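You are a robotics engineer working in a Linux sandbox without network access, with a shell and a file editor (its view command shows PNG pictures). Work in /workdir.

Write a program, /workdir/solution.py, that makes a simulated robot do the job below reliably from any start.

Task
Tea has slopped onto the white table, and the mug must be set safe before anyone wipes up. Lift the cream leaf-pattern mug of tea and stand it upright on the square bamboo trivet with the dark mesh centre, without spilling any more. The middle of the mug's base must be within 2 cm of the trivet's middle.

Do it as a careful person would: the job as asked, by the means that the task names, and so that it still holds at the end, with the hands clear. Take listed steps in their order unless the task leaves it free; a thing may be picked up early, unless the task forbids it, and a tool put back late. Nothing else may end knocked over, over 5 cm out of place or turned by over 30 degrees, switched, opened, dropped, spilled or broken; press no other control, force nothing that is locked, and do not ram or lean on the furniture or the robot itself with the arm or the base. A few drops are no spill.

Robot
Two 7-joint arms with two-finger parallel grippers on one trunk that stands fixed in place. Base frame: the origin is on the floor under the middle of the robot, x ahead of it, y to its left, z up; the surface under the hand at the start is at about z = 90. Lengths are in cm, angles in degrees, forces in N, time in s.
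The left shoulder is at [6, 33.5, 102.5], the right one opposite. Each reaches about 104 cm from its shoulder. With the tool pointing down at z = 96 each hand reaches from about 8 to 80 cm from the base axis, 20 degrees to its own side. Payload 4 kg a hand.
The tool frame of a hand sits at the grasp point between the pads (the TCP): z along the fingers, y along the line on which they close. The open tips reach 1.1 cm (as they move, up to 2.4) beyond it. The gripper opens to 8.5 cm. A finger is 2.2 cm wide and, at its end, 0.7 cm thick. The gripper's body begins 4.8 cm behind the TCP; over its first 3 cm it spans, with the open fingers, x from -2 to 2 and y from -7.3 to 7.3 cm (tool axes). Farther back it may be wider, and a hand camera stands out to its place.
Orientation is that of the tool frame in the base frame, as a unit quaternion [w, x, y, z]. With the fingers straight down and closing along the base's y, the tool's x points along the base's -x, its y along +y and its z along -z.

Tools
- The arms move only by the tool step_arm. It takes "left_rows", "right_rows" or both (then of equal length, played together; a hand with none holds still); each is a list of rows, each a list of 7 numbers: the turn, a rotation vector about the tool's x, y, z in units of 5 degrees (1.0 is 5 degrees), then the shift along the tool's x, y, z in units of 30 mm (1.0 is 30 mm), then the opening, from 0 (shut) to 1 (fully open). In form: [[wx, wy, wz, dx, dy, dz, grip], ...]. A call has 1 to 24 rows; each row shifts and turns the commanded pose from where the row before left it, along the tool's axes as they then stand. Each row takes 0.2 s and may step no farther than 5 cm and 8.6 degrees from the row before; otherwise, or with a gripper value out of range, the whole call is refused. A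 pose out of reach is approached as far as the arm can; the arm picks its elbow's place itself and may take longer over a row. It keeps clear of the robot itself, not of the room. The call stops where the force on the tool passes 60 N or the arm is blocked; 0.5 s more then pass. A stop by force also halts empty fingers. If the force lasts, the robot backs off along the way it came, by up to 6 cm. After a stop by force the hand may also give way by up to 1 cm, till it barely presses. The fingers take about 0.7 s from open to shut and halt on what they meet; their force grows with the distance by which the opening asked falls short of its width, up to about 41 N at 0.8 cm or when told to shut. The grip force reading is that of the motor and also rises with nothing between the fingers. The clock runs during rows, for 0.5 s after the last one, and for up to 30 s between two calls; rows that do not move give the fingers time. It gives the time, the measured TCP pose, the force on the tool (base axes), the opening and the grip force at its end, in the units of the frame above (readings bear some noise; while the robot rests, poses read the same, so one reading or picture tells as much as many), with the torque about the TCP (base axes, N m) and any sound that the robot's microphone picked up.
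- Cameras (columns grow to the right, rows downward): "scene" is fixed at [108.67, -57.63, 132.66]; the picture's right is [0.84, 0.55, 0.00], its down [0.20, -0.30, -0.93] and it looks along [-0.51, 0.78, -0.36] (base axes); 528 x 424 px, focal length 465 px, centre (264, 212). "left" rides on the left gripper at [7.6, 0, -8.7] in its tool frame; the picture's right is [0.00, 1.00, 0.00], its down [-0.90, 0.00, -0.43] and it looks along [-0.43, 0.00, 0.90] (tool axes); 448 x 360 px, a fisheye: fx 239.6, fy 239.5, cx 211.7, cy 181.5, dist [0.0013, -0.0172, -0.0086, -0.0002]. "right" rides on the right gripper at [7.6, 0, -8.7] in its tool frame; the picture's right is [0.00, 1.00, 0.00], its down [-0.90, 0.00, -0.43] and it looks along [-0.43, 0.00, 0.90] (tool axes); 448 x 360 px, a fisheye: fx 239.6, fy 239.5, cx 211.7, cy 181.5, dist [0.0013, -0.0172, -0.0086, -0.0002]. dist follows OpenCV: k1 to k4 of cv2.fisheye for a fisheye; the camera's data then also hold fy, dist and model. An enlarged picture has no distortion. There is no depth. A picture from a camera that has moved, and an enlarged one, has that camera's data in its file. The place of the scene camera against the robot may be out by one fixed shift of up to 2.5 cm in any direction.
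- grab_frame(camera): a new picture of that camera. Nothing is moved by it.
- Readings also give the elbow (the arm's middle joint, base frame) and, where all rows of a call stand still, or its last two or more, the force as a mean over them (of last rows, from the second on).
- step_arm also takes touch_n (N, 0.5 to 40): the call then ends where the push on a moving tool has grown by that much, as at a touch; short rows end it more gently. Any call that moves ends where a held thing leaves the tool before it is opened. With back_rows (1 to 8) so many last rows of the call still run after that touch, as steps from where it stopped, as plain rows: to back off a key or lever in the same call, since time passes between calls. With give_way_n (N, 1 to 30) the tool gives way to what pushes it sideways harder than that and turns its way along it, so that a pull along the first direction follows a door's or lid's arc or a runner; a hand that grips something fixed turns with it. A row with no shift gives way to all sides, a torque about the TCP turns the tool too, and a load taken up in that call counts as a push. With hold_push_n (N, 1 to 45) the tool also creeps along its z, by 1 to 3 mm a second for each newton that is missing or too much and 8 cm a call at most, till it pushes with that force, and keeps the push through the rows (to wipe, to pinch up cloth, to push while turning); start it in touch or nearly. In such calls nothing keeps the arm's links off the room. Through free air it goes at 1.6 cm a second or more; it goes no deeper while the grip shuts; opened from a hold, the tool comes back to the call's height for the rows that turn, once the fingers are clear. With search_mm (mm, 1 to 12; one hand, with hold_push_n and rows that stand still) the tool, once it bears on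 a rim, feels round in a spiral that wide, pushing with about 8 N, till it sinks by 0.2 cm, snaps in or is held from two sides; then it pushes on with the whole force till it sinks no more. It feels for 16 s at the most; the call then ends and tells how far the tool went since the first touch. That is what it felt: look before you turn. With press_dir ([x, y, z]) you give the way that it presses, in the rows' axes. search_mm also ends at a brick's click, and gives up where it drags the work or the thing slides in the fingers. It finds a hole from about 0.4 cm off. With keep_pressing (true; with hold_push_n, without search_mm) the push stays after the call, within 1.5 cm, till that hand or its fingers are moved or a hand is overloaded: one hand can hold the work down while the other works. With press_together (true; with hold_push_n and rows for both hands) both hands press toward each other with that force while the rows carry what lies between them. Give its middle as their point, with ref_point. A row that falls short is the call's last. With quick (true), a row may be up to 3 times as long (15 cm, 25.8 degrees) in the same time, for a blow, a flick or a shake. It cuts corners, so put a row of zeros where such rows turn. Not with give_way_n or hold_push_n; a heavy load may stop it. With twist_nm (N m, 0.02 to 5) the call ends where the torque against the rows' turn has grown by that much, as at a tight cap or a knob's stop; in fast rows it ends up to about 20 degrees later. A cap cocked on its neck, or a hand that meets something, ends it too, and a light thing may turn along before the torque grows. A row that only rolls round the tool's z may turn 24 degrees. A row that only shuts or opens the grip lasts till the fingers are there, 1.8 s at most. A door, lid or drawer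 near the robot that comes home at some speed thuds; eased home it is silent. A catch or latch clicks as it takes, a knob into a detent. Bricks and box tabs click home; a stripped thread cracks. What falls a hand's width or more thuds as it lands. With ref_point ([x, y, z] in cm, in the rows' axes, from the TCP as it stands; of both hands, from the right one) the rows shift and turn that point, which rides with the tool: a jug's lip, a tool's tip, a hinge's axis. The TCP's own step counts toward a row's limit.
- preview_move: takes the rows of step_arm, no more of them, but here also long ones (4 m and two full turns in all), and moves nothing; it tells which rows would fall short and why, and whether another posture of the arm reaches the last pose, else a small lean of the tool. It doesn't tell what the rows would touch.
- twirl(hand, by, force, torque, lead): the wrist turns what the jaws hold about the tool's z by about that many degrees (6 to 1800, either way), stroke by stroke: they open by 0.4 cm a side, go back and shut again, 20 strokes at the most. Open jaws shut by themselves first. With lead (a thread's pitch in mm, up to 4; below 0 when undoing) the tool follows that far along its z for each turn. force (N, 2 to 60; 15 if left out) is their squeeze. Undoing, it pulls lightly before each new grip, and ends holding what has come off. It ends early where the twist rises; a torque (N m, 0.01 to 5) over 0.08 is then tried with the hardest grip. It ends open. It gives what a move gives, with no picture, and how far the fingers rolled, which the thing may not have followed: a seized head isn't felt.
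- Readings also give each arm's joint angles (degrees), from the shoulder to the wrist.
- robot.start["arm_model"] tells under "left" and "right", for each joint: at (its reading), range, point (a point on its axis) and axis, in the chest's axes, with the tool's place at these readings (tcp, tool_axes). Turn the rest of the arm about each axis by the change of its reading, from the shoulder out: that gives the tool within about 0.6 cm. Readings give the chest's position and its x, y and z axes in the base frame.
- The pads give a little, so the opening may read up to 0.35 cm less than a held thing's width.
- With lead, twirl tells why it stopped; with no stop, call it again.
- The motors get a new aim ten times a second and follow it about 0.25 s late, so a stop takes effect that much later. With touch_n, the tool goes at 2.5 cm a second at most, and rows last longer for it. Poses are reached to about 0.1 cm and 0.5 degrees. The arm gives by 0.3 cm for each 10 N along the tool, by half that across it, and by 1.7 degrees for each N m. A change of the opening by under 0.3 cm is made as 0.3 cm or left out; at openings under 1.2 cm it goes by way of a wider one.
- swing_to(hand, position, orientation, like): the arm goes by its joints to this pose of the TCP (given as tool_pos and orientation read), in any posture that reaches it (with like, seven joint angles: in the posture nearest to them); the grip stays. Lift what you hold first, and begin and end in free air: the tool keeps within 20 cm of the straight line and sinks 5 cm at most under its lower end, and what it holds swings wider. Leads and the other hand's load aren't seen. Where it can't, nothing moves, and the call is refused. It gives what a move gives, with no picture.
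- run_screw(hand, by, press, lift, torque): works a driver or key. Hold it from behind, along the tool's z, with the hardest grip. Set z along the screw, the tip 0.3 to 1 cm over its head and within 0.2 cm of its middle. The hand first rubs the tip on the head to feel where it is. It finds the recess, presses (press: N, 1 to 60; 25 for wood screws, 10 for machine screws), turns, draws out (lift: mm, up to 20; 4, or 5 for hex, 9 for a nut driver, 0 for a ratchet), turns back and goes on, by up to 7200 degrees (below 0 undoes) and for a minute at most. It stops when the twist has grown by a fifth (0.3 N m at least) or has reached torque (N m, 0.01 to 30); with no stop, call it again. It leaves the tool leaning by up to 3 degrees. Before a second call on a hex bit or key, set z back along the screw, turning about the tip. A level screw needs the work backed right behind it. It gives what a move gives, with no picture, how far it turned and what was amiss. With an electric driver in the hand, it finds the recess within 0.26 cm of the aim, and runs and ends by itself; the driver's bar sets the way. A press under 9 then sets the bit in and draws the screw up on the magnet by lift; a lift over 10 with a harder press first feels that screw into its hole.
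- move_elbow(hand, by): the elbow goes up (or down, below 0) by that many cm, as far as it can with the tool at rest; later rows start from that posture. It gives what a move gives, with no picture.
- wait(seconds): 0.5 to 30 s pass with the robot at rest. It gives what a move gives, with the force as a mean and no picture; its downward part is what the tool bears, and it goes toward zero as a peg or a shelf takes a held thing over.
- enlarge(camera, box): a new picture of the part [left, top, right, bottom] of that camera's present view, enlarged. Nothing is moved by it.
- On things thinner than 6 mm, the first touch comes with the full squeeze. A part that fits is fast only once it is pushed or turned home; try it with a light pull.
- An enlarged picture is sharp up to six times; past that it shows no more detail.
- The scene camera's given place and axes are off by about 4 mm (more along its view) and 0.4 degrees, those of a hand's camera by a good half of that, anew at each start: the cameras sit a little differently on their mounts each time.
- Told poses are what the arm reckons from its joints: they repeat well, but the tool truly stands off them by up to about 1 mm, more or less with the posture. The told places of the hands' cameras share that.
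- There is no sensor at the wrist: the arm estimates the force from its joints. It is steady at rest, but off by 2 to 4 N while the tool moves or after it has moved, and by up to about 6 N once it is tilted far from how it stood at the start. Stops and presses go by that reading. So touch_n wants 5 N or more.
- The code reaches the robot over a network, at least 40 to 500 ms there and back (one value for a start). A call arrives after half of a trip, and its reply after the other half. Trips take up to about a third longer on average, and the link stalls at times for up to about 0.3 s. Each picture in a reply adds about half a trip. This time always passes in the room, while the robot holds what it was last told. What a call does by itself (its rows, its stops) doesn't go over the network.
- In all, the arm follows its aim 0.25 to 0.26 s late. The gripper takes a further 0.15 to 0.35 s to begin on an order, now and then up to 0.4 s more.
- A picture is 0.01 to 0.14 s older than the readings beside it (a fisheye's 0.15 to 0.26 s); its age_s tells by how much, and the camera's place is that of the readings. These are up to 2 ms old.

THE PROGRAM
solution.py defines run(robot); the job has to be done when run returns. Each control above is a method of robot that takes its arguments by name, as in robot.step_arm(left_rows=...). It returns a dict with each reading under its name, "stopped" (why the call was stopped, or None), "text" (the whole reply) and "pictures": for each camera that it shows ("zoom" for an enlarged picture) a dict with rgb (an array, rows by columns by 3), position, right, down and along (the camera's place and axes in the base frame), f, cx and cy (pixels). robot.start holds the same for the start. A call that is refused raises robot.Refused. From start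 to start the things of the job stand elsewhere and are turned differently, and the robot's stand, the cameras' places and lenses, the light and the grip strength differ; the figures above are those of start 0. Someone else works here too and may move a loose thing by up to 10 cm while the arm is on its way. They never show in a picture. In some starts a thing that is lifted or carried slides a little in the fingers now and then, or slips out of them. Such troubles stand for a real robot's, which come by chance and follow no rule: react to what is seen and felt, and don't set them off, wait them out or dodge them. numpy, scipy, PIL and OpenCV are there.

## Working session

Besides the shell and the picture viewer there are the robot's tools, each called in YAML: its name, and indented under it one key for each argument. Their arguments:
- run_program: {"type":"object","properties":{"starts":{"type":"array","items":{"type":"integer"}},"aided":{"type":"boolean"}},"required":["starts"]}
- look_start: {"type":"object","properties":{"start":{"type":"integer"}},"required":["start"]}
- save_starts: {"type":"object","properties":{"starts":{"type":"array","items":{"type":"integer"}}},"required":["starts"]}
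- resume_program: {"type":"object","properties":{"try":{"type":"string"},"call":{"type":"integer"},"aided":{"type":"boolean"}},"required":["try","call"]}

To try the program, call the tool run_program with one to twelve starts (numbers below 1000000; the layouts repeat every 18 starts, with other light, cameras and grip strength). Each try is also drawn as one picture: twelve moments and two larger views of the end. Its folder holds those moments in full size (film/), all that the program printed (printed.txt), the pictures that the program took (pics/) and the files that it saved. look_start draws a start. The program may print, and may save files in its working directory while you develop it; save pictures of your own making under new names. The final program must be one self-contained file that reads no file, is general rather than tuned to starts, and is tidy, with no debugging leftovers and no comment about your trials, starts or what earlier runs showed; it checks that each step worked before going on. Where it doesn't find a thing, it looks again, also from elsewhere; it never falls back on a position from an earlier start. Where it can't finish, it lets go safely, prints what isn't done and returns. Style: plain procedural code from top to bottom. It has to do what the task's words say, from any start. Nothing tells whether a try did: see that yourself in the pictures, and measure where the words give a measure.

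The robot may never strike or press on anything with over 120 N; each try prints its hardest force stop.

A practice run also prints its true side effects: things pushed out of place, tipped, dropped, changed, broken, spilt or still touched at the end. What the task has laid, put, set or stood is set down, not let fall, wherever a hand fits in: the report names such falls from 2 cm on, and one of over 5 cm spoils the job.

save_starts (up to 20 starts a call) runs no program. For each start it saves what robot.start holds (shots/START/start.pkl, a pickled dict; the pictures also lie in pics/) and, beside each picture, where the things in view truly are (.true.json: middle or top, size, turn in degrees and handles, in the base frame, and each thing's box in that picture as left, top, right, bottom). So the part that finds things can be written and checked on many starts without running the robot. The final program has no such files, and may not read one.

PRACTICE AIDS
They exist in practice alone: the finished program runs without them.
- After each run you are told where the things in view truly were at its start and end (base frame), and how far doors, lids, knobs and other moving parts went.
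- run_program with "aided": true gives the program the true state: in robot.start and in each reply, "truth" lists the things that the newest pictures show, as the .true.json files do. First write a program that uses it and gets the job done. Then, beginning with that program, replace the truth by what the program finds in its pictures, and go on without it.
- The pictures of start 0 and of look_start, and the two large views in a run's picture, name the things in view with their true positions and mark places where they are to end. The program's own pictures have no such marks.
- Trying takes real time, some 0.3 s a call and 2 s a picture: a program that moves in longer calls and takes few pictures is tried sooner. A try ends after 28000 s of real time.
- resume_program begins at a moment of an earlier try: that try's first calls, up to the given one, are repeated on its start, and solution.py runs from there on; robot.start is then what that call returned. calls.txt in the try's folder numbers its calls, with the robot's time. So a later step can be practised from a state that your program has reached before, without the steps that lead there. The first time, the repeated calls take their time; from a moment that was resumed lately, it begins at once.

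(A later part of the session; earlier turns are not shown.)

View /workdir/runs/007_start8/film.png

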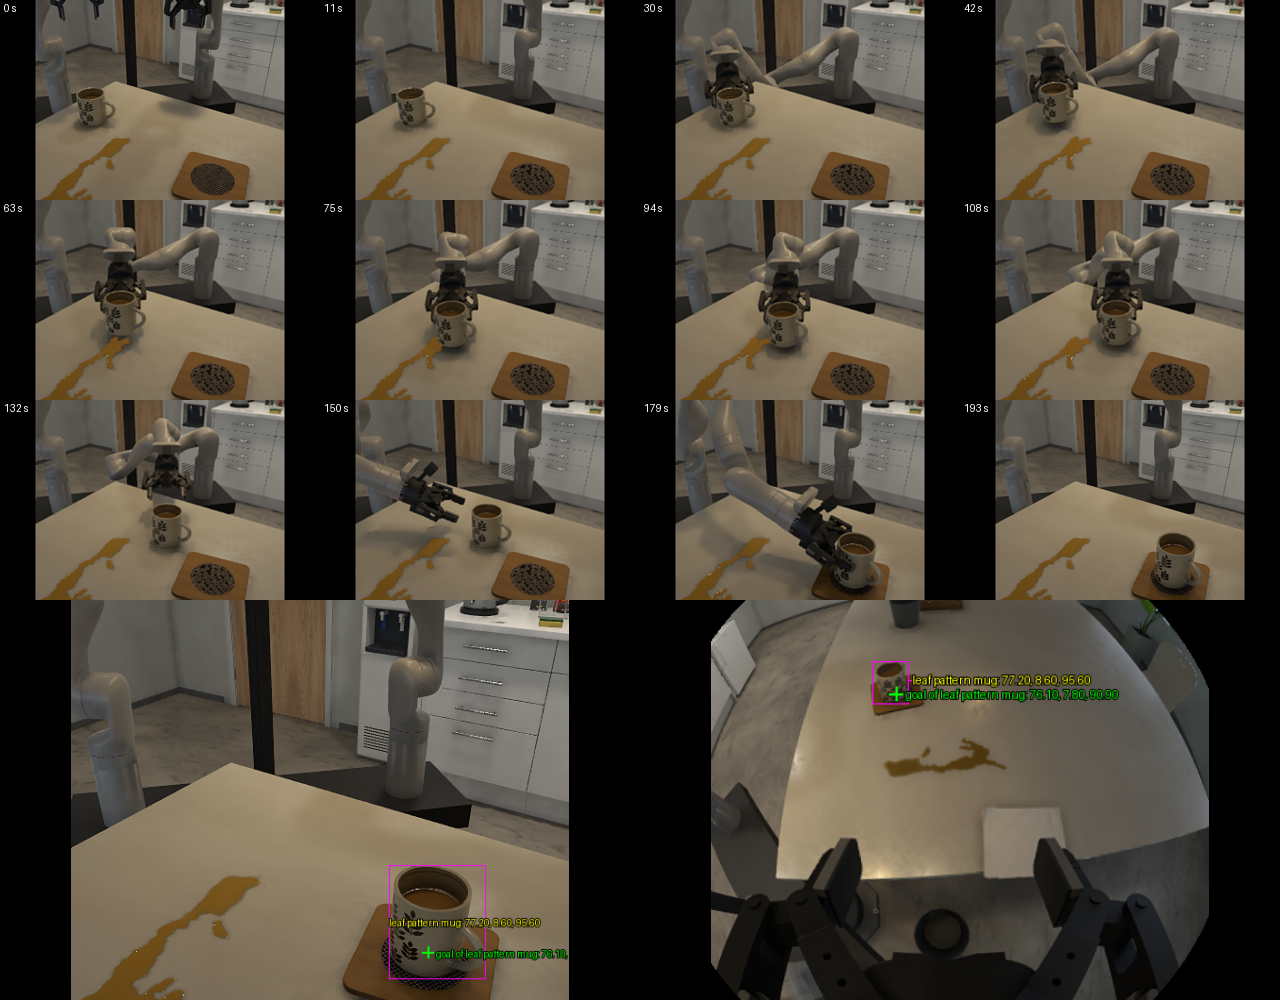

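```bash
cd /workdir && cat dev/core.py && cat dev/tail.py && cat dev/rep.py && ls runs
```

```text
"""Lift the leaf-pattern mug of tea and stand it on the middle of the bamboo trivet.

Both hands go to lookouts, from which their cameras find the mug, its handle and the trivet. One hand
takes the mug round its body, carries it low and level in short stages and sets it down by touch. It then
goes back to its lookout, and all this repeats until the cameras show the mug on the trivet's middle.
Lengths are in cm, angles in degrees, places in the base frame.
"""
import cv2
import numpy as np
from scipy.ndimage import map_coordinates, maximum_filter, shift
from scipy.optimize import least_squares
from scipy.spatial.transform import Rotation

UP = np.array([0.0, 0.0, 1.0])
TABLE_Z = 90.0

# The things. The handle's middle line is given as (distance from the mug's axis, depth under the rim).
MUG_HEIGHT, MUG_RADIUS, MOUTH_RADIUS = 9.4, 4.0, 3.65
HANDLE_RADIUS = 0.52
HANDLE_LINE = np.array([[4.8, 1.7], [5.5, 1.8], [6.1, 1.9], [6.7, 2.15], [7.2, 2.7], [7.4, 3.4],
                        [7.35, 4.0], [7.15, 4.6], [6.8, 5.3], [6.3, 5.9], [5.6, 6.35], [4.8, 6.7]])
TRIVET_HALF, TRIVET_THICK, MESH_RADIUS = 7.55, 0.9, 4.87
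TRIVET_Z = TABLE_Z + TRIVET_THICK

# The robot. Beyond LOADED_REACH from its shoulder an arm begins to sag under the full mug.
SIDES = {"left": 1, "right": -1}
UPPER_ARM, FOREARM, WRIST_TO_TCP = 42.1, 31.4, 31.0
LOADED_REACH = 93.5
OPEN, SHUT = 1.0, 0.0

# The left hand's lookouts as (TCP, heading, pitch), in the order of trying; the right hand's mirror them.
LOOKOUTS = [((40, 43, 135), -40, 40), ((55, 36, 136), -20, 45), ((42, 30, 138), -45, 65)]
LOOKOUT_JOINTS = [-15, -5, 40, 75, -50, 100, 70]

# The grips as (pitch, depth of the TCP under the rim, where the handle lies from the hand's heading, give or take).
GRIPS = [(20, 3.0, 0, 54), (32, 2.6, 0, 54), (45, 2.6, 0, 50), (50, 2.5, 180, 25)]
STAND_OFF = 8.5

CARRY_Z, LANDING_Z = TABLE_Z + 3.0, TRIVET_Z + 0.6
STAGE = 6.0
NEAR_ENOUGH = 1.3
ROUNDS = 8


# ------------------------------------------------------------------ geometry

def toward(heading):
    """The level unit vector of a heading, or of each of several."""
    angle = np.radians(heading)
    return np.stack([np.cos(angle), np.sin(angle), np.zeros_like(angle)], -1)


def heading_of(vector):
    return np.degrees(np.arctan2(vector[1], vector[0]))


def wrap(angle):
    return (angle + 180) % 360 - 180


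def unit(vectors):
    return vectors / np.maximum(np.linalg.norm(vectors, axis=-1, keepdims=True), 1e-9)


def apart(a, b):
    """The level distance between two places."""
    return np.hypot(a[0] - b[0], a[1] - b[1])


def at_height(place, z):
    return np.array([place[0], place[1], z])


def turn_by(x, y, z=0.0):
    """The matrix of a rotation vector."""
    return Rotation.from_rotvec([x, y, z], degrees=True).as_matrix()


def tool_axes(heading, pitch):
    """The tool's axes with the fingers along heading, pitched down, closing level, and the camera on top."""
    z = np.cos(np.radians(pitch)) * toward(heading) - np.sin(np.radians(pitch)) * UP
    y = toward(heading - 90)
    return np.column_stack([np.cross(y, z), y, z])


# ------------------------------------------------------------------ pictures

def with_layers(pic):
    """Add logarithmic layers, whose steps don't depend on brightness or colour cast."""
    log = cv2.GaussianBlur(np.log(pic["rgb"].astype(np.float32) + 8), (0, 0), 0.7)
    return dict(pic, blue=log[..., 2], brown=log[..., 0] - log[..., 2], grey=log.mean(-1))


def take_picture(robot, camera):
    return with_layers(robot.grab_frame(camera=camera)["pictures"][camera])


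def take_enlarged(robot, camera, pic, place, half_size):
    """An enlarged picture of what lies round a place, or None if that is out of the camera's view."""
    height, width = pic["grey"].shape
    column, row = project(pic, place)
    if not (0 < column < width and 0 < row < height):
        return None
    half = max(24, pic["f"] * half_size / np.linalg.norm(place - pic["position"]))
    box = np.clip([column - half, row - half, column + half, row + half], 0, [width, height] * 2)
    return with_layers(robot.enlarge(camera=camera, box=box.astype(int).tolist())["pictures"]["zoom"])


def project(pic, points):
    """The pixels (column, row) at which the picture shows these places."""
    ray = points - pic["position"]
    x, y, z = ray @ pic["right"], ray @ pic["down"], ray @ pic["along"]
    if pic.get("model") == "fisheye":
        r = np.maximum(np.hypot(x, y), 1e-9)
        angle = np.minimum(np.arctan2(r, z), 1.4)
        scale = angle * np.polyval([*pic["dist"][::-1], 1], angle ** 2) / r
    else:
        scale = 1 / np.maximum(z, 1e-3)
    return np.stack([pic["cx"] + pic["f"] * scale * x, pic["cy"] + pic.get("fy", pic["f"]) * scale * y], -1)


def read(image, pixels):
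    """The image's values at these pixels; nan outside it."""
    return map_coordinates(image, [pixels[..., 1], pixels[..., 0]], order=1, cval=np.nan)


def sample(pic, layer, points):
    return read(pic[layer], project(pic, points))


def rise(pic, layer, points, step):
    """How much the layer rises from a step before each point to a step beyond it."""
    return np.nan_to_num(sample(pic, layer, points + step) - sample(pic, layer, points - step))


def ring_spots(pic, z, brown_radii, plain_radii):
    """The three best places at height z that have brown all round them at some radii and none at the others."""
    step = 0.5
    x, y = np.meshgrid(np.arange(15, 130, step), np.arange(-70, 70, step), indexing="ij")
    places = np.stack([x, y, np.full_like(x, z)], -1)
    brown = sample(pic, "brown", places)
    contrasts = []
    for way in toward(np.arange(0, 360, 15.0)):
        inner, outer = ([shift(brown, -way[:2] * radius / step, order=0, cval=np.nan) for radius in radii]
                        for radii in (brown_radii, plain_radii))
        contrasts.append(np.tanh(np.nan_to_num(np.min(inner, 0) - np.max(outer, 0)) / 0.5))
    score = cv2.GaussianBlur(np.mean(contrasts, 0), (0, 0), 1.0)
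    peaks = (score == maximum_filter(score, 13)) & (score > 0.15)
    return list(places[peaks][np.argsort(-score[peaks])[:3]])


def fit_outline(pic, layer, outline, guess, looseness, reaches):
    """Move a model's outline onto the picture's edges.

    outline(params) gives points, the outline's direction at each, and the direction in which the layer rises
    across it. Edges are sought within each of the reaches in turn; looseness tells how far each parameter may
    well lie from the guess. Returns the parameters and, for each point, whether an edge bears it out.
    """
    params = guess = np.array(guess, float)
    for reach in reaches:
        points, along, rising = outline(params)
        pixels = project(pic, points)
        normal = unit((project(pic, points + 0.1 * along) - pixels)[:, ::-1] * [1, -1])
        normal *= np.sign(((project(pic, points + 0.1 * rising) - pixels) * normal).sum(1))[:, None]
        per_cm = pic["f"] / np.linalg.norm(points.mean(0) - pic["position"])
        offsets = np.linspace(-reach, reach, 61) * per_cm
        gap = max(1.5, 0.08 * per_cm)
        ahead, behind = (read(pic[layer], pixels + (offsets + g)[:, None, None] * normal) for g in (gap, -gap))
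        steps = np.nan_to_num(ahead - behind)
        best = steps.argmax(0)
        seen = (steps.max(0) > 0.08) & (best > 0) & (best < len(offsets) - 1)
        edges = pixels + offsets[best, None] * normal

        def misses(p):
            return ((project(pic, outline(p)[0]) - edges) * normal).sum(1) / per_cm

        def residuals(p):
            miss = misses(p)[seen]
            return np.r_[miss / np.hypot(1, 5 * miss / reach), 0.05 * (p - guess) / looseness]

        params = least_squares(residuals, params, max_nfev=20).x
    return params, seen & (np.abs(misses(params)) < max(0.12, 1.5 / per_cm))


# ------------------------------------------------------------------ finding the mug

def mouth_outline(params):
    """The rim's inner edge, from the rim's middle (x, y, z) and the mug's lean about x and y."""
    lean = turn_by(*params[3:])
    ways = np.arange(0, 360, 4.0)
    out = toward(ways) @ lean.T
    return params[:3] + MOUTH_RADIUS * out, toward(ways + 90) @ lean.T, out


def fit_mug(pic, guess, close):
    """The rim's middle and the mug's lean near a guess, or None. Only a close view tells the rim's height."""
    steps = np.arange(-2.1, 2.2, 0.3)
    heights = np.arange(-3.6, 1.9, 0.6) if close else 0
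    tries = guess + np.stack(np.meshgrid(steps, steps, heights), -1).reshape(-1, 1, 3)
    ways = toward(np.arange(0, 360, 10.0))
    score = np.clip(rise(pic, "blue", tries + MOUTH_RADIUS * ways, 0.25 * ways), -0.4, 0.4).sum(1)
    looseness = np.array([5, 5, 3 if close else 0.001, 15, 15])
    params, borne = fit_outline(pic, "blue", mouth_outline, [*tries[score.argmax(), 0], 0, 0], looseness,
                                [0.7, 0.4, 0.2, 0.2])
    if borne.mean() < (0.55 if close else 0.7) or np.hypot(*params[3:]) > 25:
        return None
    return {"rim": params[:3], "lean": turn_by(*params[3:]), "pic": pic, "quality": borne.mean()}


def leaf_cover(view, headings):
    """The share of the mug's wall that is dark leaves, at each heading; 0 where the wall faces away."""
    pic, ways = view["pic"], toward(headings)
    wall = MUG_RADIUS * ways - np.linspace(1.2, 8.2, 50)[:, None, None] * UP
    grey = np.nan_to_num(sample(pic, "grey", view["rim"] + wall @ view["lean"].T))
    glaze = cv2.morphologyEx(grey, cv2.MORPH_CLOSE, np.ones((13, 5)))
    facing = ways @ toward(heading_of(pic["position"] - view["rim"])) > 0.45
    return (glaze - grey > 0.35).mean(0) * facing


def handle_edges(view, headings):
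    """How well edges run along both sides of a handle that points to each heading."""
    pic, rim = view["pic"], view["rim"]
    line = rim + (HANDLE_LINE[:, :1] * toward(headings)[:, None] - HANDLE_LINE[:, 1:] * UP) @ view["lean"].T
    sight = unit(pic["position"] - line)
    side = unit(np.cross(np.gradient(line, axis=1), sight))
    ray = (line + np.linspace(0, 14, 29)[:, None, None, None] * sight - rim) @ view["lean"]
    hidden = ((np.hypot(ray[..., 0], ray[..., 1]) < MUG_RADIUS + 0.3) & (ray[..., 2] < 0.3)).any(0)
    points = line + HANDLE_RADIUS * np.outer([1, -1], [0.7, 1, 1.3])[..., None, None, None] * side
    smooth = dict(pic, grey=cv2.GaussianBlur(pic["grey"], (0, 0), 1.0))
    across, along = (np.abs(rise(smooth, "grey", points, 0.12 * way)) for way in (side, np.cross(side, sight)))
    edges = np.clip((across - 1.5 * along) / 0.08, -1, 1).max(1).mean(0)
    return np.where(hidden, 0.2, edges).mean(1)


def find_mug(robot, pics):
    """Enlarged views of the leaf-pattern mug by camera, and its handle's heading; no views if it isn't found."""
    headings = np.arange(0, 360, 3.0)
    spots = [ring_spots(pic, TABLE_Z + MUG_HEIGHT, [1.2, 2.7], [4.6]) for pic in pics.values()]
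    for spot in [found[rank] for rank in range(3) for found in spots if rank < len(found)]:
        views = {}
        for camera, pic in pics.items():
            enlarged = take_enlarged(robot, camera, pic, spot - 3 * UP, 11)
            view = enlarged and fit_mug(enlarged, spot, close=False)
            if view:
                views[camera] = view
        leaves = np.max([leaf_cover(view, headings) for view in views.values()] or [0 * headings], 0)
        if (leaves > 0.15).sum() >= 4:
            # The wall is bare on both sides of the handle.
            score = sum(handle_edges(view, headings) for view in views.values())
            score -= maximum_filter(leaves, 13, mode="wrap")
            return views, headings[score.argmax()]
    return {}, None


# ------------------------------------------------------------------ finding the trivet

def trivet_outline(params, eye):
    """The bamboo's edges, from its middle (x, y) and its turn: four sides, then the circle round the mesh."""
    middle = at_height(params, TRIVET_Z)
    sides = params[2] + np.repeat([0, 90, 180, 270], 15)
    out, along = toward(sides), toward(sides + 90)
    square = middle + TRIVET_HALF * out + np.tile(np.linspace(-5.8, 5.8, 15), 4)[:, None] * along
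    square[:, 2] -= 0.7 * TRIVET_THICK * (((eye - square) * out).sum(1) > 0)
    ways = np.arange(0, 360, 9.0)
    return (np.vstack([square, middle + MESH_RADIUS * toward(ways)]), np.vstack([along, toward(ways + 90)]),
            np.vstack([-out, toward(ways)]))


def fit_trivet(pic, guess):
    """The middle of the trivet's top near a guess, or None if too little of it shows."""
    def outline(params):
        return trivet_outline(params, pic["position"])

    steps = np.arange(-2.4, 2.5, 0.4)
    moves = np.stack(np.meshgrid(steps, steps, 0), -1).reshape(-1, 1, 3)
    tries = []
    for turn in range(0, 90, 5):
        points, _, rising = outline([guess[0], guess[1], turn])
        score = np.clip(rise(pic, "brown", points + moves, 0.4 * rising), -0.3, 0.3).sum(1)
        tries.append((score.max(), *(guess + moves[score.argmax(), 0])[:2], turn))
    params, borne = fit_outline(pic, "brown", outline, max(tries)[1:], np.array([3, 3, 20]), [0.8, 0.5, 0.3])
    across = outline(params)[2][borne, :2]
    if borne[:60].sum() < 20 or borne.sum() < 36 or np.linalg.eigvalsh(across.T @ across)[0] < 10:
        return None
    return at_height(params, TRIVET_Z)


def find_trivet(robot, camera, pic, expected=()):
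    """The middle of the trivet's top as this camera sees it, or None. Expected places are tried first."""
    for spot in [*expected, *ring_spots(pic, TRIVET_Z, [6.3], [3.2, 11.5])]:
        enlarged = take_enlarged(robot, camera, pic, spot, 14)
        middle = enlarged and fit_trivet(enlarged, spot)
        if middle is not None:
            return middle
    return None


# ------------------------------------------------------------------ moving

def pose_of(now, hand):
    return np.array(now[hand + "_tool_pos"]), Rotation.from_quat(np.roll(now[hand + "_orientation"], -1)).as_matrix()


def rows_through(poses, opening):
    """The rows that take the tool from the first of these poses through the others."""
    rows = []
    for (here, axes), (there, next_axes) in zip(poses, poses[1:]):
        turn = Rotation.from_matrix(axes.T @ next_axes).as_rotvec(degrees=True)
        rows.append(np.r_[turn / 5, axes.T @ (there - here) / 3, opening].tolist())
    return rows


def move(robot, now, hand, pose, opening, step, **options):
    """Go straight to a pose, easing in and out, by step cm a row at most. Returns why it stopped, or None."""
    here, axes = pose_of(now, hand)
    way, turn = pose[0] - here, Rotation.from_matrix(pose[1] @ axes.T).as_rotvec(degrees=True)
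    count = int(np.pi / 2 * max(np.linalg.norm(way), np.linalg.norm(turn) / 2) / step) + 3
    shares = (1 - np.cos(np.linspace(0, np.pi, count + 1))) / 2
    rows = rows_through([(here + share * way, turn_by(*share * turn) @ axes) for share in shares], opening)
    for first in range(0, count, 24):
        now.update(robot.step_arm(**{hand + "_rows": rows[first:first + 24]}, **options))
< truncated lines 323-420 >
...ding_of(place - shoulder) + np.arange(-70, 71, 10):
            cost = strain(shoulder, carry_pose(place, grip, heading)) + detour + overreach ** 2 / 5
            if cost < np.inf:
                found.append((cost, place, heading))
    return found


def plan_moves(robot, now, mug, trivet):
    """The easiest hand, grip, headings and resting place that the arm confirms it can reach, or None."""
    finisher = min(SIDES, key=lambda hand: apart(trivet, shoulder_of(now, hand)))
    handy = heading_of(trivet - shoulder_of(now, finisher))
    plans = []
    for hand in SIDES:
        shoulder = shoulder_of(now, hand)
        overreach = max(0, apart(mug["rim"], shoulder) - LOADED_REACH + 2)
        for rank, grip in enumerate(GRIPS):
            ends = endings(now, hand, grip, mug, trivet)
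            for off in np.linspace(-grip[3], grip[3], 9):
                heading = wrap(mug["handle"] - grip[2] - off)
                cost = max(strain(shoulder, pose) for pose in approach_poses(mug, grip, heading))
                cost += 0.5 * rank + 0.4 * (off / grip[3]) ** 2 + 2 * overreach
                if cost == np.inf or not ends:
                    continue
                # At a halt, the handle should come to point away from the hand that is to finish.
                total, place, last = min(
                    ((cost + more + abs(wrap(last - heading)) / 200
                      + (place is not trivet) * abs(wrap(last + grip[2] + off - handy)) / 30, place, last)
                     for more, place, last in ends), key=lambda end: end[0])
                plans.append((total, {"hand": hand, "grip": grip, "heading": heading, "place": place,
                                      "last heading": last, "to trivet": place is trivet}))
    for _, plan in sorted(plans, key=lambda entry: entry[0])[:25]:
        hand, grip, heading = plan["hand"], plan["grip"], plan["heading"]
        poses = [pose_of(now, hand), *approach_poses(mug, grip, heading), carry_pose(mug["rim"], grip, heading),
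                 carry_pose(plan["place"], grip, plan["last heading"])]
        if "fall short" not in robot.preview_move(**{hand + "_rows": rows_through(poses, OPEN)})["text"]:
            return plan
    return None


# ------------------------------------------------------------------ handling the mug

def camera_offset(pic, pose, width):
    """How far the hand's camera sits off its told place, in tool axes, judged by where it shows the open pads."""
    points, along, rising = [], [], []
    for side in (-1, 1):
        for z in np.linspace(-2.3, 0.4, 12):
            points.append([-1.1, side * width / 2, z])
            along.append([0, 0, 1])
            rising.append([0, -side, 0])
        for y in np.linspace(0.15, 0.55, 5):
            points.append([1.1, side * (width / 2 + y), 0.85])
            along.append([0, 1, 0])
            rising.append([0, 0, 1])
    tcp, axes = pose

    def outline(offset):
        return tcp + (points - offset) @ axes.T, along @ axes.T, rising @ axes.T

    offset, borne = fit_outline(pic, "grey", outline, np.zeros(3), 0.5, [0.5, 0.25])
    return offset if borne.mean() > 0.7 else np.zeros(3)


def look_close(robot, now, plan, guess):
    """The mug near a guess, as the working hand's camera sees it, or None."""
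    hand = plan["hand"]
    for _ in range(2):
        pic, pose = take_picture(robot, hand), pose_of(now, hand)
        if "camera offset" not in plan:
            plan["camera offset"] = camera_offset(pic, pose, now[hand + "_width"])
        pic["position"] = pic["position"] + pose[1] @ plan["camera offset"]
        mug = fit_mug(pic, guess, close=True)
        if mug:
            return mug
    return None


def holds_mug(now, hand):
    return 2 * MUG_RADIUS - 0.5 < now[hand + "_width"] < 2 * MUG_RADIUS + 0.4


def grasp(robot, now, plan, mug):
    """Come up to the mug, looking again at each pose, and shut on it. Returns the mug as last seen, or None."""
    hand = plan["hand"]
    legs = [(4, {}, 2.0), (1.5, {}, 1.0), (0.6, {"touch_n": 8}, 0.6)]
    for leg, (step, options, allowed) in enumerate(legs):
        if not arrive(robot, now, hand, approach_poses(mug, plan["grip"], plan["heading"])[leg], step, **options):
            print("The hand didn't get to its place by the mug.")
            return None
        seen = look_close(robot, now, plan, mug["rim"])
        if not seen or apart(seen["rim"], mug["rim"]) > allowed:
            print("The mug is no longer where it was.")
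            return None
        mug = seen if seen["lean"][2, 2] < np.cos(np.radians(4)) else dict(seen, lean=np.eye(3))
    set_fingers(robot, now, hand, SHUT)
    if not holds_mug(now, hand):
        print("The fingers didn't shut on the mug's body.")
        return None
    return mug


def base_of(mug):
    return mug["rim"] - MUG_HEIGHT * mug["lean"][:, 2]


def watch_trivet(robot, plan, mug, trivet):
    """Where the trivet is now: as the working hand's camera sees it or, where the mug hides it, the other's."""
    middle = fit_trivet(mug["pic"], trivet)
    for camera in sorted(SIDES, key=lambda hand: hand == plan["hand"]):
        if middle is None:
            middle = find_trivet(robot, camera, take_picture(robot, camera), [trivet])
    return middle


def carry(robot, now, plan, mug, trivet):
    """Carry the mug to just above its place, seeing after each stage how it hangs and where the trivet is.

    Ends early, over level ground, where the mug has slid too far. Returns the mug as last seen (None if
    it is lost) and the height of what is under it.
    """
    hand, place = plan["hand"], plan["place"]
    target, turn = at_height(base_of(mug), CARRY_Z), 0
    for _ in range(30):
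        # The stage puts the middle of the mug's base on the target, with the mug upright.
        tcp, axes = pose_of(now, hand)
        change = turn_by(0, 0, turn) @ mug["lean"].T
        rim_in_hand = axes.T @ (mug["rim"] - tcp)
        move(robot, now, hand, (target + change @ (tcp - base_of(mug)), change @ axes), SHUT, 0.6, touch_n=6)

        tcp, axes = pose_of(now, hand)
        mug = holds_mug(now, hand) and look_close(robot, now, plan, tcp + axes @ rim_in_hand)
        if not mug:
            print("The mug has slipped out of the fingers.")
            return None, None
        seen = watch_trivet(robot, plan, mug, trivet)
        trivet = trivet if seen is None else seen
        base = base_of(mug)
        over_trivet = apart(base, trivet) < TRIVET_HALF - MUG_RADIUS
        over_table = apart(base, trivet) > np.sqrt(2) * TRIVET_HALF + MUG_RADIUS

        if plan["to trivet"]:
            from_shoulder = trivet - shoulder_of(now, hand)
            overreach = np.clip(np.hypot(*from_shoulder[:2]) - LOADED_REACH, 0, 0.6)
            place = trivet - overreach * toward(heading_of(from_shoulder))
        left, turn_left = apart(base, place), wrap(plan["last heading"] - heading_of(axes[:, 2]))
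        if left < 0.4 and (plan["to trivet"] or abs(turn_left) < 5):
            break
        depth = (mug["rim"] - tcp) @ mug["lean"][:, 2]
        twist = np.degrees(np.arccos(np.clip(mug["lean"][:, 2] @ axes @ tool_axes(0, plan["grip"][0])[2], -1, 1)))
        if (depth < 1.5 or twist > 8) and over_table:
            print("The mug has slid in the fingers; setting it down for a new grip.")
            break
        if strain(shoulder_of(now, hand), carry_pose(place, plan["grip"], plan["last heading"])) == np.inf and over_table:
            print("The trivet has gone out of this grip's reach; setting the mug down.")
            break

        # The last few cm go just above the trivet, where a sagging arm can only rest the mug on it.
        gone = left if left < 5 else min(STAGE, left - 4)
        share = gone / max(left, 1e-6)
        turn = np.clip(share * turn_left, -20, 20)
        target = at_height(base + share * (place - base), LANDING_Z if plan["to trivet"] and left - gone < 5 else CARRY_Z)
    return mug, TRIVET_Z if over_trivet else TABLE_Z


def set_down(robot, now, hand, mug, ground_z):
    """Lower the mug until the ground takes its weight, and tell whether it did."""
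    hangs = pose_of(now, hand)[0][2] - base_of(mug)[2]
    for _ in range(4):
        tcp, axes = pose_of(now, hand)
        touched = move(robot, now, hand, (at_height(tcp, TABLE_Z + hangs - 0.8), axes), SHUT, 0.25, touch_n=7)
        if touched and pose_of(now, hand)[0][2] - hangs < ground_z + 0.5:
            return True
    return False


def let_go(robot, now, hand):
    """Open the fingers and, where they are near the table, draw them back along themselves."""
    set_fingers(robot, now, hand, OPEN)
    tcp, axes = pose_of(now, hand)
    if tcp[2] < TABLE_Z + MUG_HEIGHT + 7:
        move(robot, now, hand, (tcp - STAND_OFF * axes[:, 2], axes), OPEN, 1)


def run(robot):
    now = dict(robot.start)
    for rounds_left in range(ROUNDS, -1, -1):
        found = survey(robot, now)
        if not found:
            print("Not done: the mug and the trivet can't both be seen from any lookout.")
            return
        mug, trivet = found
        miss = apart(mug["rim"], trivet)
        if miss < NEAR_ENOUGH:
            print(f"Done: the mug stands {miss:.1f} cm from the trivet's middle.")
            return
        plan = rounds_left and plan_moves(robot, now, mug, trivet)
        if not plan:
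            print(f"Not done: the mug stands {miss:.1f} cm from the trivet's middle.")
            return
        mug = grasp(robot, now, plan, mug)
        if mug:
            mug, ground_z = carry(robot, now, plan, mug, trivet)
        if mug and not set_down(robot, now, plan["hand"], mug, ground_z):
            print("The mug came to rest at another height than expected.")
        let_go(robot, now, plan["hand"])


# ======== development logging ========
import pickle as _pickle, time as _time
_run = run
class _Spy:
    def __init__(self, robot):
        self._r = robot; self.start = robot.start; self.Refused = robot.Refused; self.log = [('start', {}, dict(robot.start))]; _LOG[0] = self.log
    def __getattr__(self, name):
        f = getattr(self._r, name)
        def call(**kw):
            try:
                r = f(**kw)
            except self._r.Refused as e:
                self.log.append(('refused', kw, {'text': str(e)})); raise
            d = dict(r); d['truth'] = [t for t in d.get('truth', []) if 'leaf' in t['name'] or 'trivet' in t['name']]
            self.log.append((name, kw, d)); return r
        return call
_LOG = [None]
def _note(name):
    f = globals()[name]
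    def g(*a, **k):
        _LOG[0].append(('>' + name, {}, {}))
        r = f(*a, **k)
        def strip(x):
            if isinstance(x, dict): return {k: strip(v) for k, v in x.items() if k != 'pic'}
            if isinstance(x, tuple): return tuple(strip(v) for v in x)
            return x
        _LOG[0].append(('<' + name, {}, {'result': strip(r)})); return r
    globals()[name] = g
for _n in ('survey', 'plan_moves', 'grasp', 'carry', 'set_down', 'let_go', 'look_close', 'watch_trivet', 'camera_offset'):
    _note(_n)
def run(robot):
    spy = _Spy(robot)
    try:
        globals().get('_before', lambda s: None)(spy)
        _run(spy)
    finally:
        _pickle.dump(spy.log, open('log.pkl', 'wb'))
import pickle,sys,glob,numpy as np
sys.path.insert(0,'/workdir/dev')
from core import *
np.set_printoptions(precision=1,suppress=True,linewidth=220,floatmode='fixed')
def tmug(r):
    t=[t for t in r.get('truth',[]) if 'leaf' in t['name']]
    if not t: return None
    t=t[0]; c=np.array(t['centre'])-2.1*toward(t['yaw'])
    return dict(rim=c+[0,0,4.7],yaw=t['yaw'],tilt=t['tilt'],foot=t['foot_top_z'][0])
def ttri(r):
    t=[t for t in r.get('truth',[]) if 'trivet' in t['name'] and 'top' in t]
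    return np.array(t[0]['top']) if t else None
def report(d,verbose):
    L=pickle.load(open(d+'/log.pkl','rb')); m=g=None; hand=None; last=None; out=[]; zmin=999; stops=0; held=False; prev=0;wt=0
    for name,kw,r in L:
        m2=tmug(r); g2=ttri(r)
        if m2 and m and not held and apart(m2['rim'],m['rim'])>0.35: out.append(f"  !! mug moved {m2['rim']-m['rim']} yaw {m['yaw']}->{m2['yaw']} in {name} t={r.get('t')} tcp={r.get(str(hand)+'_tool_pos')}")
        if g2 is not None and g is not None and apart(g,g2)>0.35: out.append(f"  !! trivet moved {g2-g} in {name} t={r.get('t')} mug {m['rim']}")
        m=m2 or m; g=g if g2 is None else g2
        if name=='>carry': held=True; prev=None
        if name=='>let_go': held=False
        if 't' in r:
            last=r; zmin=min(zmin,r['left_elbow'][2],r['right_elbow'][2])
            if held and m and hand:
                dep=m['rim'][2]-r[hand+'_tool_pos'][2]
                if prev is not None and abs(dep-prev)>0.35 or m['tilt']>3: out.append(f"  !! slid to depth {dep:.1f} tilt {m['tilt']} foot {m['foot']} to trivet {apart(m['rim'],g):.1f} w {r[hand+'_width']} stop={(r['stopped'] or '')[:70]}")
                prev=dep
            if verbose and hand: out.append(f"    {name} t={r['t']} {np.array(r[hand+'_tool_pos'])} F{np.array(r[hand+'_ft_force'])} w{r[hand+'_width']} "+(f"mug{m['rim']} tilt {m['tilt']}" if m else '')+f" {(r['stopped'] or '')[:80]}")
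            if r['stopped']: stops+=1
        if name=='refused': out.append('  refused '+r['text'][:150])
        if name=='preview_move' and 'fall short' in r['text']: out.append('  prev '+r['text'][:130])
        res=r.get('result')
        if name=='<survey': out.append('  survey '+('NONE' if not res else f"mug err {res[0]['rim']-m['rim']} handle err {wrap(res[0]['handle']-m['yaw']):.0f} trivet err {(res[1]-g)[:2]} true miss {apart(m['rim'],g):.1f}" if m else f"{res[0]['rim']} {res[0]['handle']} {res[1]}"))
        if name=='<plan_moves':
            out.append('  plan '+(f"{res['hand']} {res['grip']} hd {res['heading']:.0f}->{res['last heading']:.0f} to {res['place']} {res['to trivet']}" if res else 'NONE')); hand=res and res['hand']
        if name=='<look_close' and (verbose or not res or m and np.linalg.norm(res['rim']-m['rim'])>0.5): out.append('      look '+(f"{res['rim']-(m['rim'] if m else 0)} tilt {np.degrees(np.arccos(res['lean'][2,2])):.1f} q {res.get('quality',0):.2f}" if res else 'NONE'))
        if name=='<watch_trivet' and (verbose or res is None or g is not None and apart(res,g)>0.7): out.append('      trivet '+('NONE' if res is None else f"{(res-(0 if g is None else g))[:2]}"))
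        if name=='<set_down' and not res: out.append('  set_down False')
    print(d.split('/')[-1],f"t={last['t']} elbow>={zmin:.0f} stops={stops}"); print('\n'.join(out))
if __name__=='__main__':
    for d in sorted(glob.glob('/workdir/runs/'+sys.argv[1]),key=lambda s:(s.split('_start')[0],int(s.split('_start')[1]))): report(d,len(sys.argv)>2)
002_start0
003_start0
003_start1
003_start2
003_start3
003_start4
003_start5
003_start6
003_start7
003_start8
004_start3
005_start7
006_start15
007_start0
007_start14
007_start8
```

```bash
cd /workdir && sed -n 312,430p dev/core.py; cat dev/kin.py
```

```text
def move(robot, now, hand, pose, opening, step, **options):
    """Go straight to a pose, easing in and out, by step cm a row at most. Returns why it stopped, or None."""
    here, axes = pose_of(now, hand)
    way, turn = pose[0] - here, Rotation.from_matrix(pose[1] @ axes.T).as_rotvec(degrees=True)
    count = int(np.pi / 2 * max(np.linalg.norm(way), np.linalg.norm(turn) / 2) / step) + 3
    shares = (1 - np.cos(np.linspace(0, np.pi, count + 1))) / 2
    rows = rows_through([(here + share * way, turn_by(*share * turn) @ axes) for share in shares], opening)
    for first in range(0, count, 24):
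        now.update(robot.step_arm(**{hand + "_rows": rows[first:first + 24]}, **options))
        if now["stopped"]:
            break
    return now["stopped"]


def arrive(robot, now, hand, pose, step, **options):
    """Move the open hand to a pose, and tell whether it got there."""
    move(robot, now, hand, pose, OPEN, step, **options)
    here, axes = pose_of(now, hand)
    return np.linalg.norm(here - pose[0]) < 0.7 and np.abs(axes - pose[1]).max() < 0.05


def set_fingers(robot, now, hand, opening):
    now.update(robot.step_arm(**{hand + "_rows": [[0, 0, 0, 0, 0, 0, opening]]}))


def go_to_lookouts(robot, now, lookout):
    (x, y, z), heading, pitch = lookout
    for hand, side in SIDES.items():
        place = np.array([x, side * y, z])
        here, axes = pose_of(now, hand)
        if np.linalg.norm(here - place) < 2:
            continue
        if here[2] < TABLE_Z + 28:
            drawn_in = max(0, apart(here, shoulder_of(now, hand)) - 80) * toward(heading_of(axes[:, 2]))
            move(robot, now, hand, (at_height(here - drawn_in, TABLE_Z + 30), axes), OPEN, 3)
        axes = tool_axes(side * heading, pitch)
        try:
            now.update(robot.swing_to(hand=hand, position=place.tolist(), like=LOOKOUT_JOINTS,
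                                      orientation=np.roll(Rotation.from_matrix(axes).as_quat(), 1).tolist()))
        except robot.Refused:
            move(robot, now, hand, (place, axes), OPEN, 3)


def survey(robot, now):
    """Find mug and trivet from the lookouts, trying others where one is missing. Returns both, or None."""
    for lookout in LOOKOUTS:
        go_to_lookouts(robot, now, lookout)
        pics = {hand: take_picture(robot, hand) for hand in SIDES}
        views, handle = find_mug(robot, pics)
        middles = {hand: find_trivet(robot, hand, pics[hand]) for hand in views}
        cameras = [hand for hand in views if middles[hand] is not None]
        if not cameras:
            continue
        trivet = np.mean([middles[hand] for hand in cameras], 0)
        on_trivet = apart(views[cameras[0]]["rim"], trivet) < TRIVET_HALF + 1
        rim_z = (TRIVET_Z if on_trivet else TABLE_Z) + MUG_HEIGHT
        rims = []
        for hand in cameras:
            eye, rim = views[hand]["pic"]["position"], views[hand]["rim"]
            rims.append(eye + (rim - eye) * (rim_z - eye[2]) / (rim[2] - eye[2]))
        return {"rim": np.mean(rims, 0), "lean": np.eye(3), "handle": handle}, trivet
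    return None


# ------------------------------------------------------------------ planning

def shoulder_of(now, hand):
    return now["chest position"] + np.array(now["arm_model"][hand]["point"][1]) @ now["chest axes"]


def strain(shoulder, pose):
    """How awkward a pose is for an arm with its elbow up; infinite where it is out of reach."""
    fingers = pose[1][:, 2]
    to_wrist = pose[0] - WRIST_TO_TCP * fingers - shoulder
    span = np.linalg.norm(to_wrist)
    if not 27 < span < UPPER_ARM + FOREARM - 0.5:
        return np.inf
    line = to_wrist / span
    out = (span ** 2 + UPPER_ARM ** 2 - FOREARM ** 2) / (2 * span)
    elbow = out * line + np.sqrt(UPPER_ARM ** 2 - out ** 2) * unit(UP - line[2] * line)
    bend = np.degrees(np.arccos(np.clip(unit(to_wrist - elbow) @ fingers, -1, 1)))
    return np.inf if bend > 110 else (bend / 90) ** 2 + (max(0, 40 - span) / 10) ** 2 + max(0, span - 70) / 5


def approach_poses(mug, grip, heading):
    """The hand's poses above the mug, in front of it and round it."""
    pitch, depth = grip[:2]
    axes = mug["lean"] @ tool_axes(heading, pitch)
    tcp = mug["rim"] - mug["lean"] @ (depth * UP + 0.15 * toward(heading))
    above = mug["rim"] - 10 * toward(heading) + 9 * UP, tool_axes(heading, max(pitch, 35))
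    return [above, (tcp - STAND_OFF * axes[:, 2], axes), (tcp, axes)]


def carry_pose(place, grip, heading):
    return at_height(place, CARRY_Z + MUG_HEIGHT - grip[1]), tool_axes(heading, grip[0])


def endings(now, hand, grip, mug, trivet):
    """Where this hand could put the mug, as (cost, place, heading): on the trivet, or else at a halt on the way."""
    shoulder = shoulder_of(now, hand)
    distance = apart(mug["rim"], trivet)
    halts = [mug["rim"] + (trivet - mug["rim"]) * gone / distance for gone in np.arange(0, distance - 17, 8)]
    found = []
    for place in [trivet, *(halts or [mug["rim"]])]:
        overreach = max(0, apart(place, shoulder) - LOADED_REACH)
        detour = 0 if place is trivet else 6 + apart(place, trivet) / 20 + 10 * overreach
        for heading in heading_of(place - shoulder) + np.arange(-70, 71, 10):
            cost = strain(shoulder, carry_pose(place, grip, heading)) + detour + overreach ** 2 / 5
            if cost < np.inf:
                found.append((cost, place, heading))
    return found


def plan_moves(robot, now, mug, trivet):
    """The easiest hand, grip, headings and resting place that the arm confirms it can reach, or None."""
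    finisher = min(SIDES, key=lambda hand: apart(trivet, shoulder_of(now, hand)))
    handy = heading_of(trivet - shoulder_of(now, finisher))
    plans = []
import numpy as np
from scipy.spatial.transform import Rotation as Rot

def tool_axes(heading, pitch):
    a, p = np.radians([heading, pitch])
    z = np.array([np.cos(p) * np.cos(a), np.cos(p) * np.sin(a), -np.sin(p)])
    x = np.array([np.sin(p) * np.cos(a), np.sin(p) * np.sin(a), np.cos(p)])
    return np.column_stack([x, np.cross(z, x), z])

def turn_about(axis, angle):
    x, y, z = axis
    k = np.array([[0, -z, y], [z, 0, -x], [-y, x, 0]])
    return np.eye(3) + np.sin(angle) * k + (1 - np.cos(angle)) * k @ k

def arm_chain(start, hand):
    m = start["arm_model"][hand]
    chest, axes = np.array(start["chest position"]), np.array(start["chest axes"]).T
    ax = np.array(m["axis"]) @ axes.T
    return dict(at=np.array(m["at"]), range=np.array(m["range"]), point=np.array(m["point"]) @ axes.T + chest,
                axis=ax / np.linalg.norm(ax, axis=1)[:, None], tcp=axes @ m["tcp"] + chest,
                tool=Rot.from_matrix(axes @ np.array(m["tool_axes"]).T).as_matrix())

def forward(chain, joints):
    R, t = np.eye(3), np.zeros(3)
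    pts, axs = [], []
    for p, a, d in zip(chain["point"], chain["axis"], np.radians(joints - chain["at"])):
        pts.append(R @ p + t); axs.append(R @ a)
        r = turn_about(a, d)
        t = t + R @ (p - r @ p)
        R = R @ r
    return R @ chain["tcp"] + t, R @ chain["tool"], np.array(pts), np.array(axs)

def inverse(chain, pos, axes, seed, margin=6):
    q = np.array(seed, float)
    lo, hi = chain["range"][:, 0] + margin, chain["range"][:, 1] - margin
    for _ in range(80):
        p, R, pts, axs = forward(chain, q)
        err = np.r_[pos - p, 30 * Rot.from_matrix(axes @ R.T).as_rotvec()]
        if np.linalg.norm(err) < 0.1:
            return q
        J = np.vstack([np.cross(axs, p - pts).T, 30 * axs.T])
        step = np.degrees(J.T @ np.linalg.solve(J @ J.T + 4 * np.eye(6), err))
        q = np.clip(q + step / max(1, np.abs(step).max() / 15), lo, hi)
    return None
```

```bash
cd /workdir && python3 dev/rep.py '007_*' | cut -c1-220 | head -120
```

```text
007_start0 t=99.6 elbow>=91 stops=7
  survey mug err [ 0.0 -0.1  0.0] handle err 0 trivet err [-0.3 -0.1] true miss 43.8
  plan left (20, 3.0, 0, 54) hd 3->1 to [96.8 19.3 90.9] True
      trivet [-0.8 -0.3]
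      trivet [-0.8 -0.3]
      trivet [-0.8 -0.3]
  survey mug err [ 0.0 -0.2  0.0] handle err 6 trivet err [-0.4 -0.1] true miss 1.1
007_start8 t=191.3 elbow>=81 stops=33
  survey mug err [ 0.0 -0.0  0.0] handle err 0 trivet err [-0.1  0.1] true miss 41.6
  plan left (20, 3.0, 0, 54) hd 3->-0 to [76.0  7.9 90.9] True
  !! mug moved [-0.2 -0.4  0.0] yaw 57.0->55.0 in step_arm t=32.6 tcp=[43.36, -18.68, 96.41]
      trivet [-0.9 -1.3]
      trivet [-1.2 -0.8]
      trivet [-0.5 -0.7]
      trivet [-0.7 -0.4]
      trivet [-0.3 -0.7]
      trivet [-1.4 -0.8]
      trivet [-0.7 -0.6]
      trivet [-0.8 -0.7]
      trivet [-0.4 -0.6]
      trivet [-0.8 -0.3]
      trivet [-1.1 -0.4]
  survey mug err [0.1 0.1 0.0] handle err 5 trivet err [-0.2  0.1] true miss 18.9
  plan right (20, 3.0, 0, 54) hd 69->51 to [75.9  7.9 90.9] True
  survey mug err [0.2 0.1 0.0] handle err 5 trivet err [-0.3 -0.0] true miss 0.9
007_start14 t=74.9 elbow>=123 stops=4
  survey mug err [0.0 0.5 0.0] handle err 0 trivet err [-0.3  0.4] true miss 27.5
  plan right (20, 3.0, 0, 54) hd 57->30 to [93.6 -1.7 90.9] True
      trivet [-0.7  0.6]
      trivet [-0.7  0.6]
      trivet [-0.7  0.6]
  survey mug err [-0.4  0.7  0.0] handle err 3 trivet err [-0.7  0.6] true miss 1.0
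```

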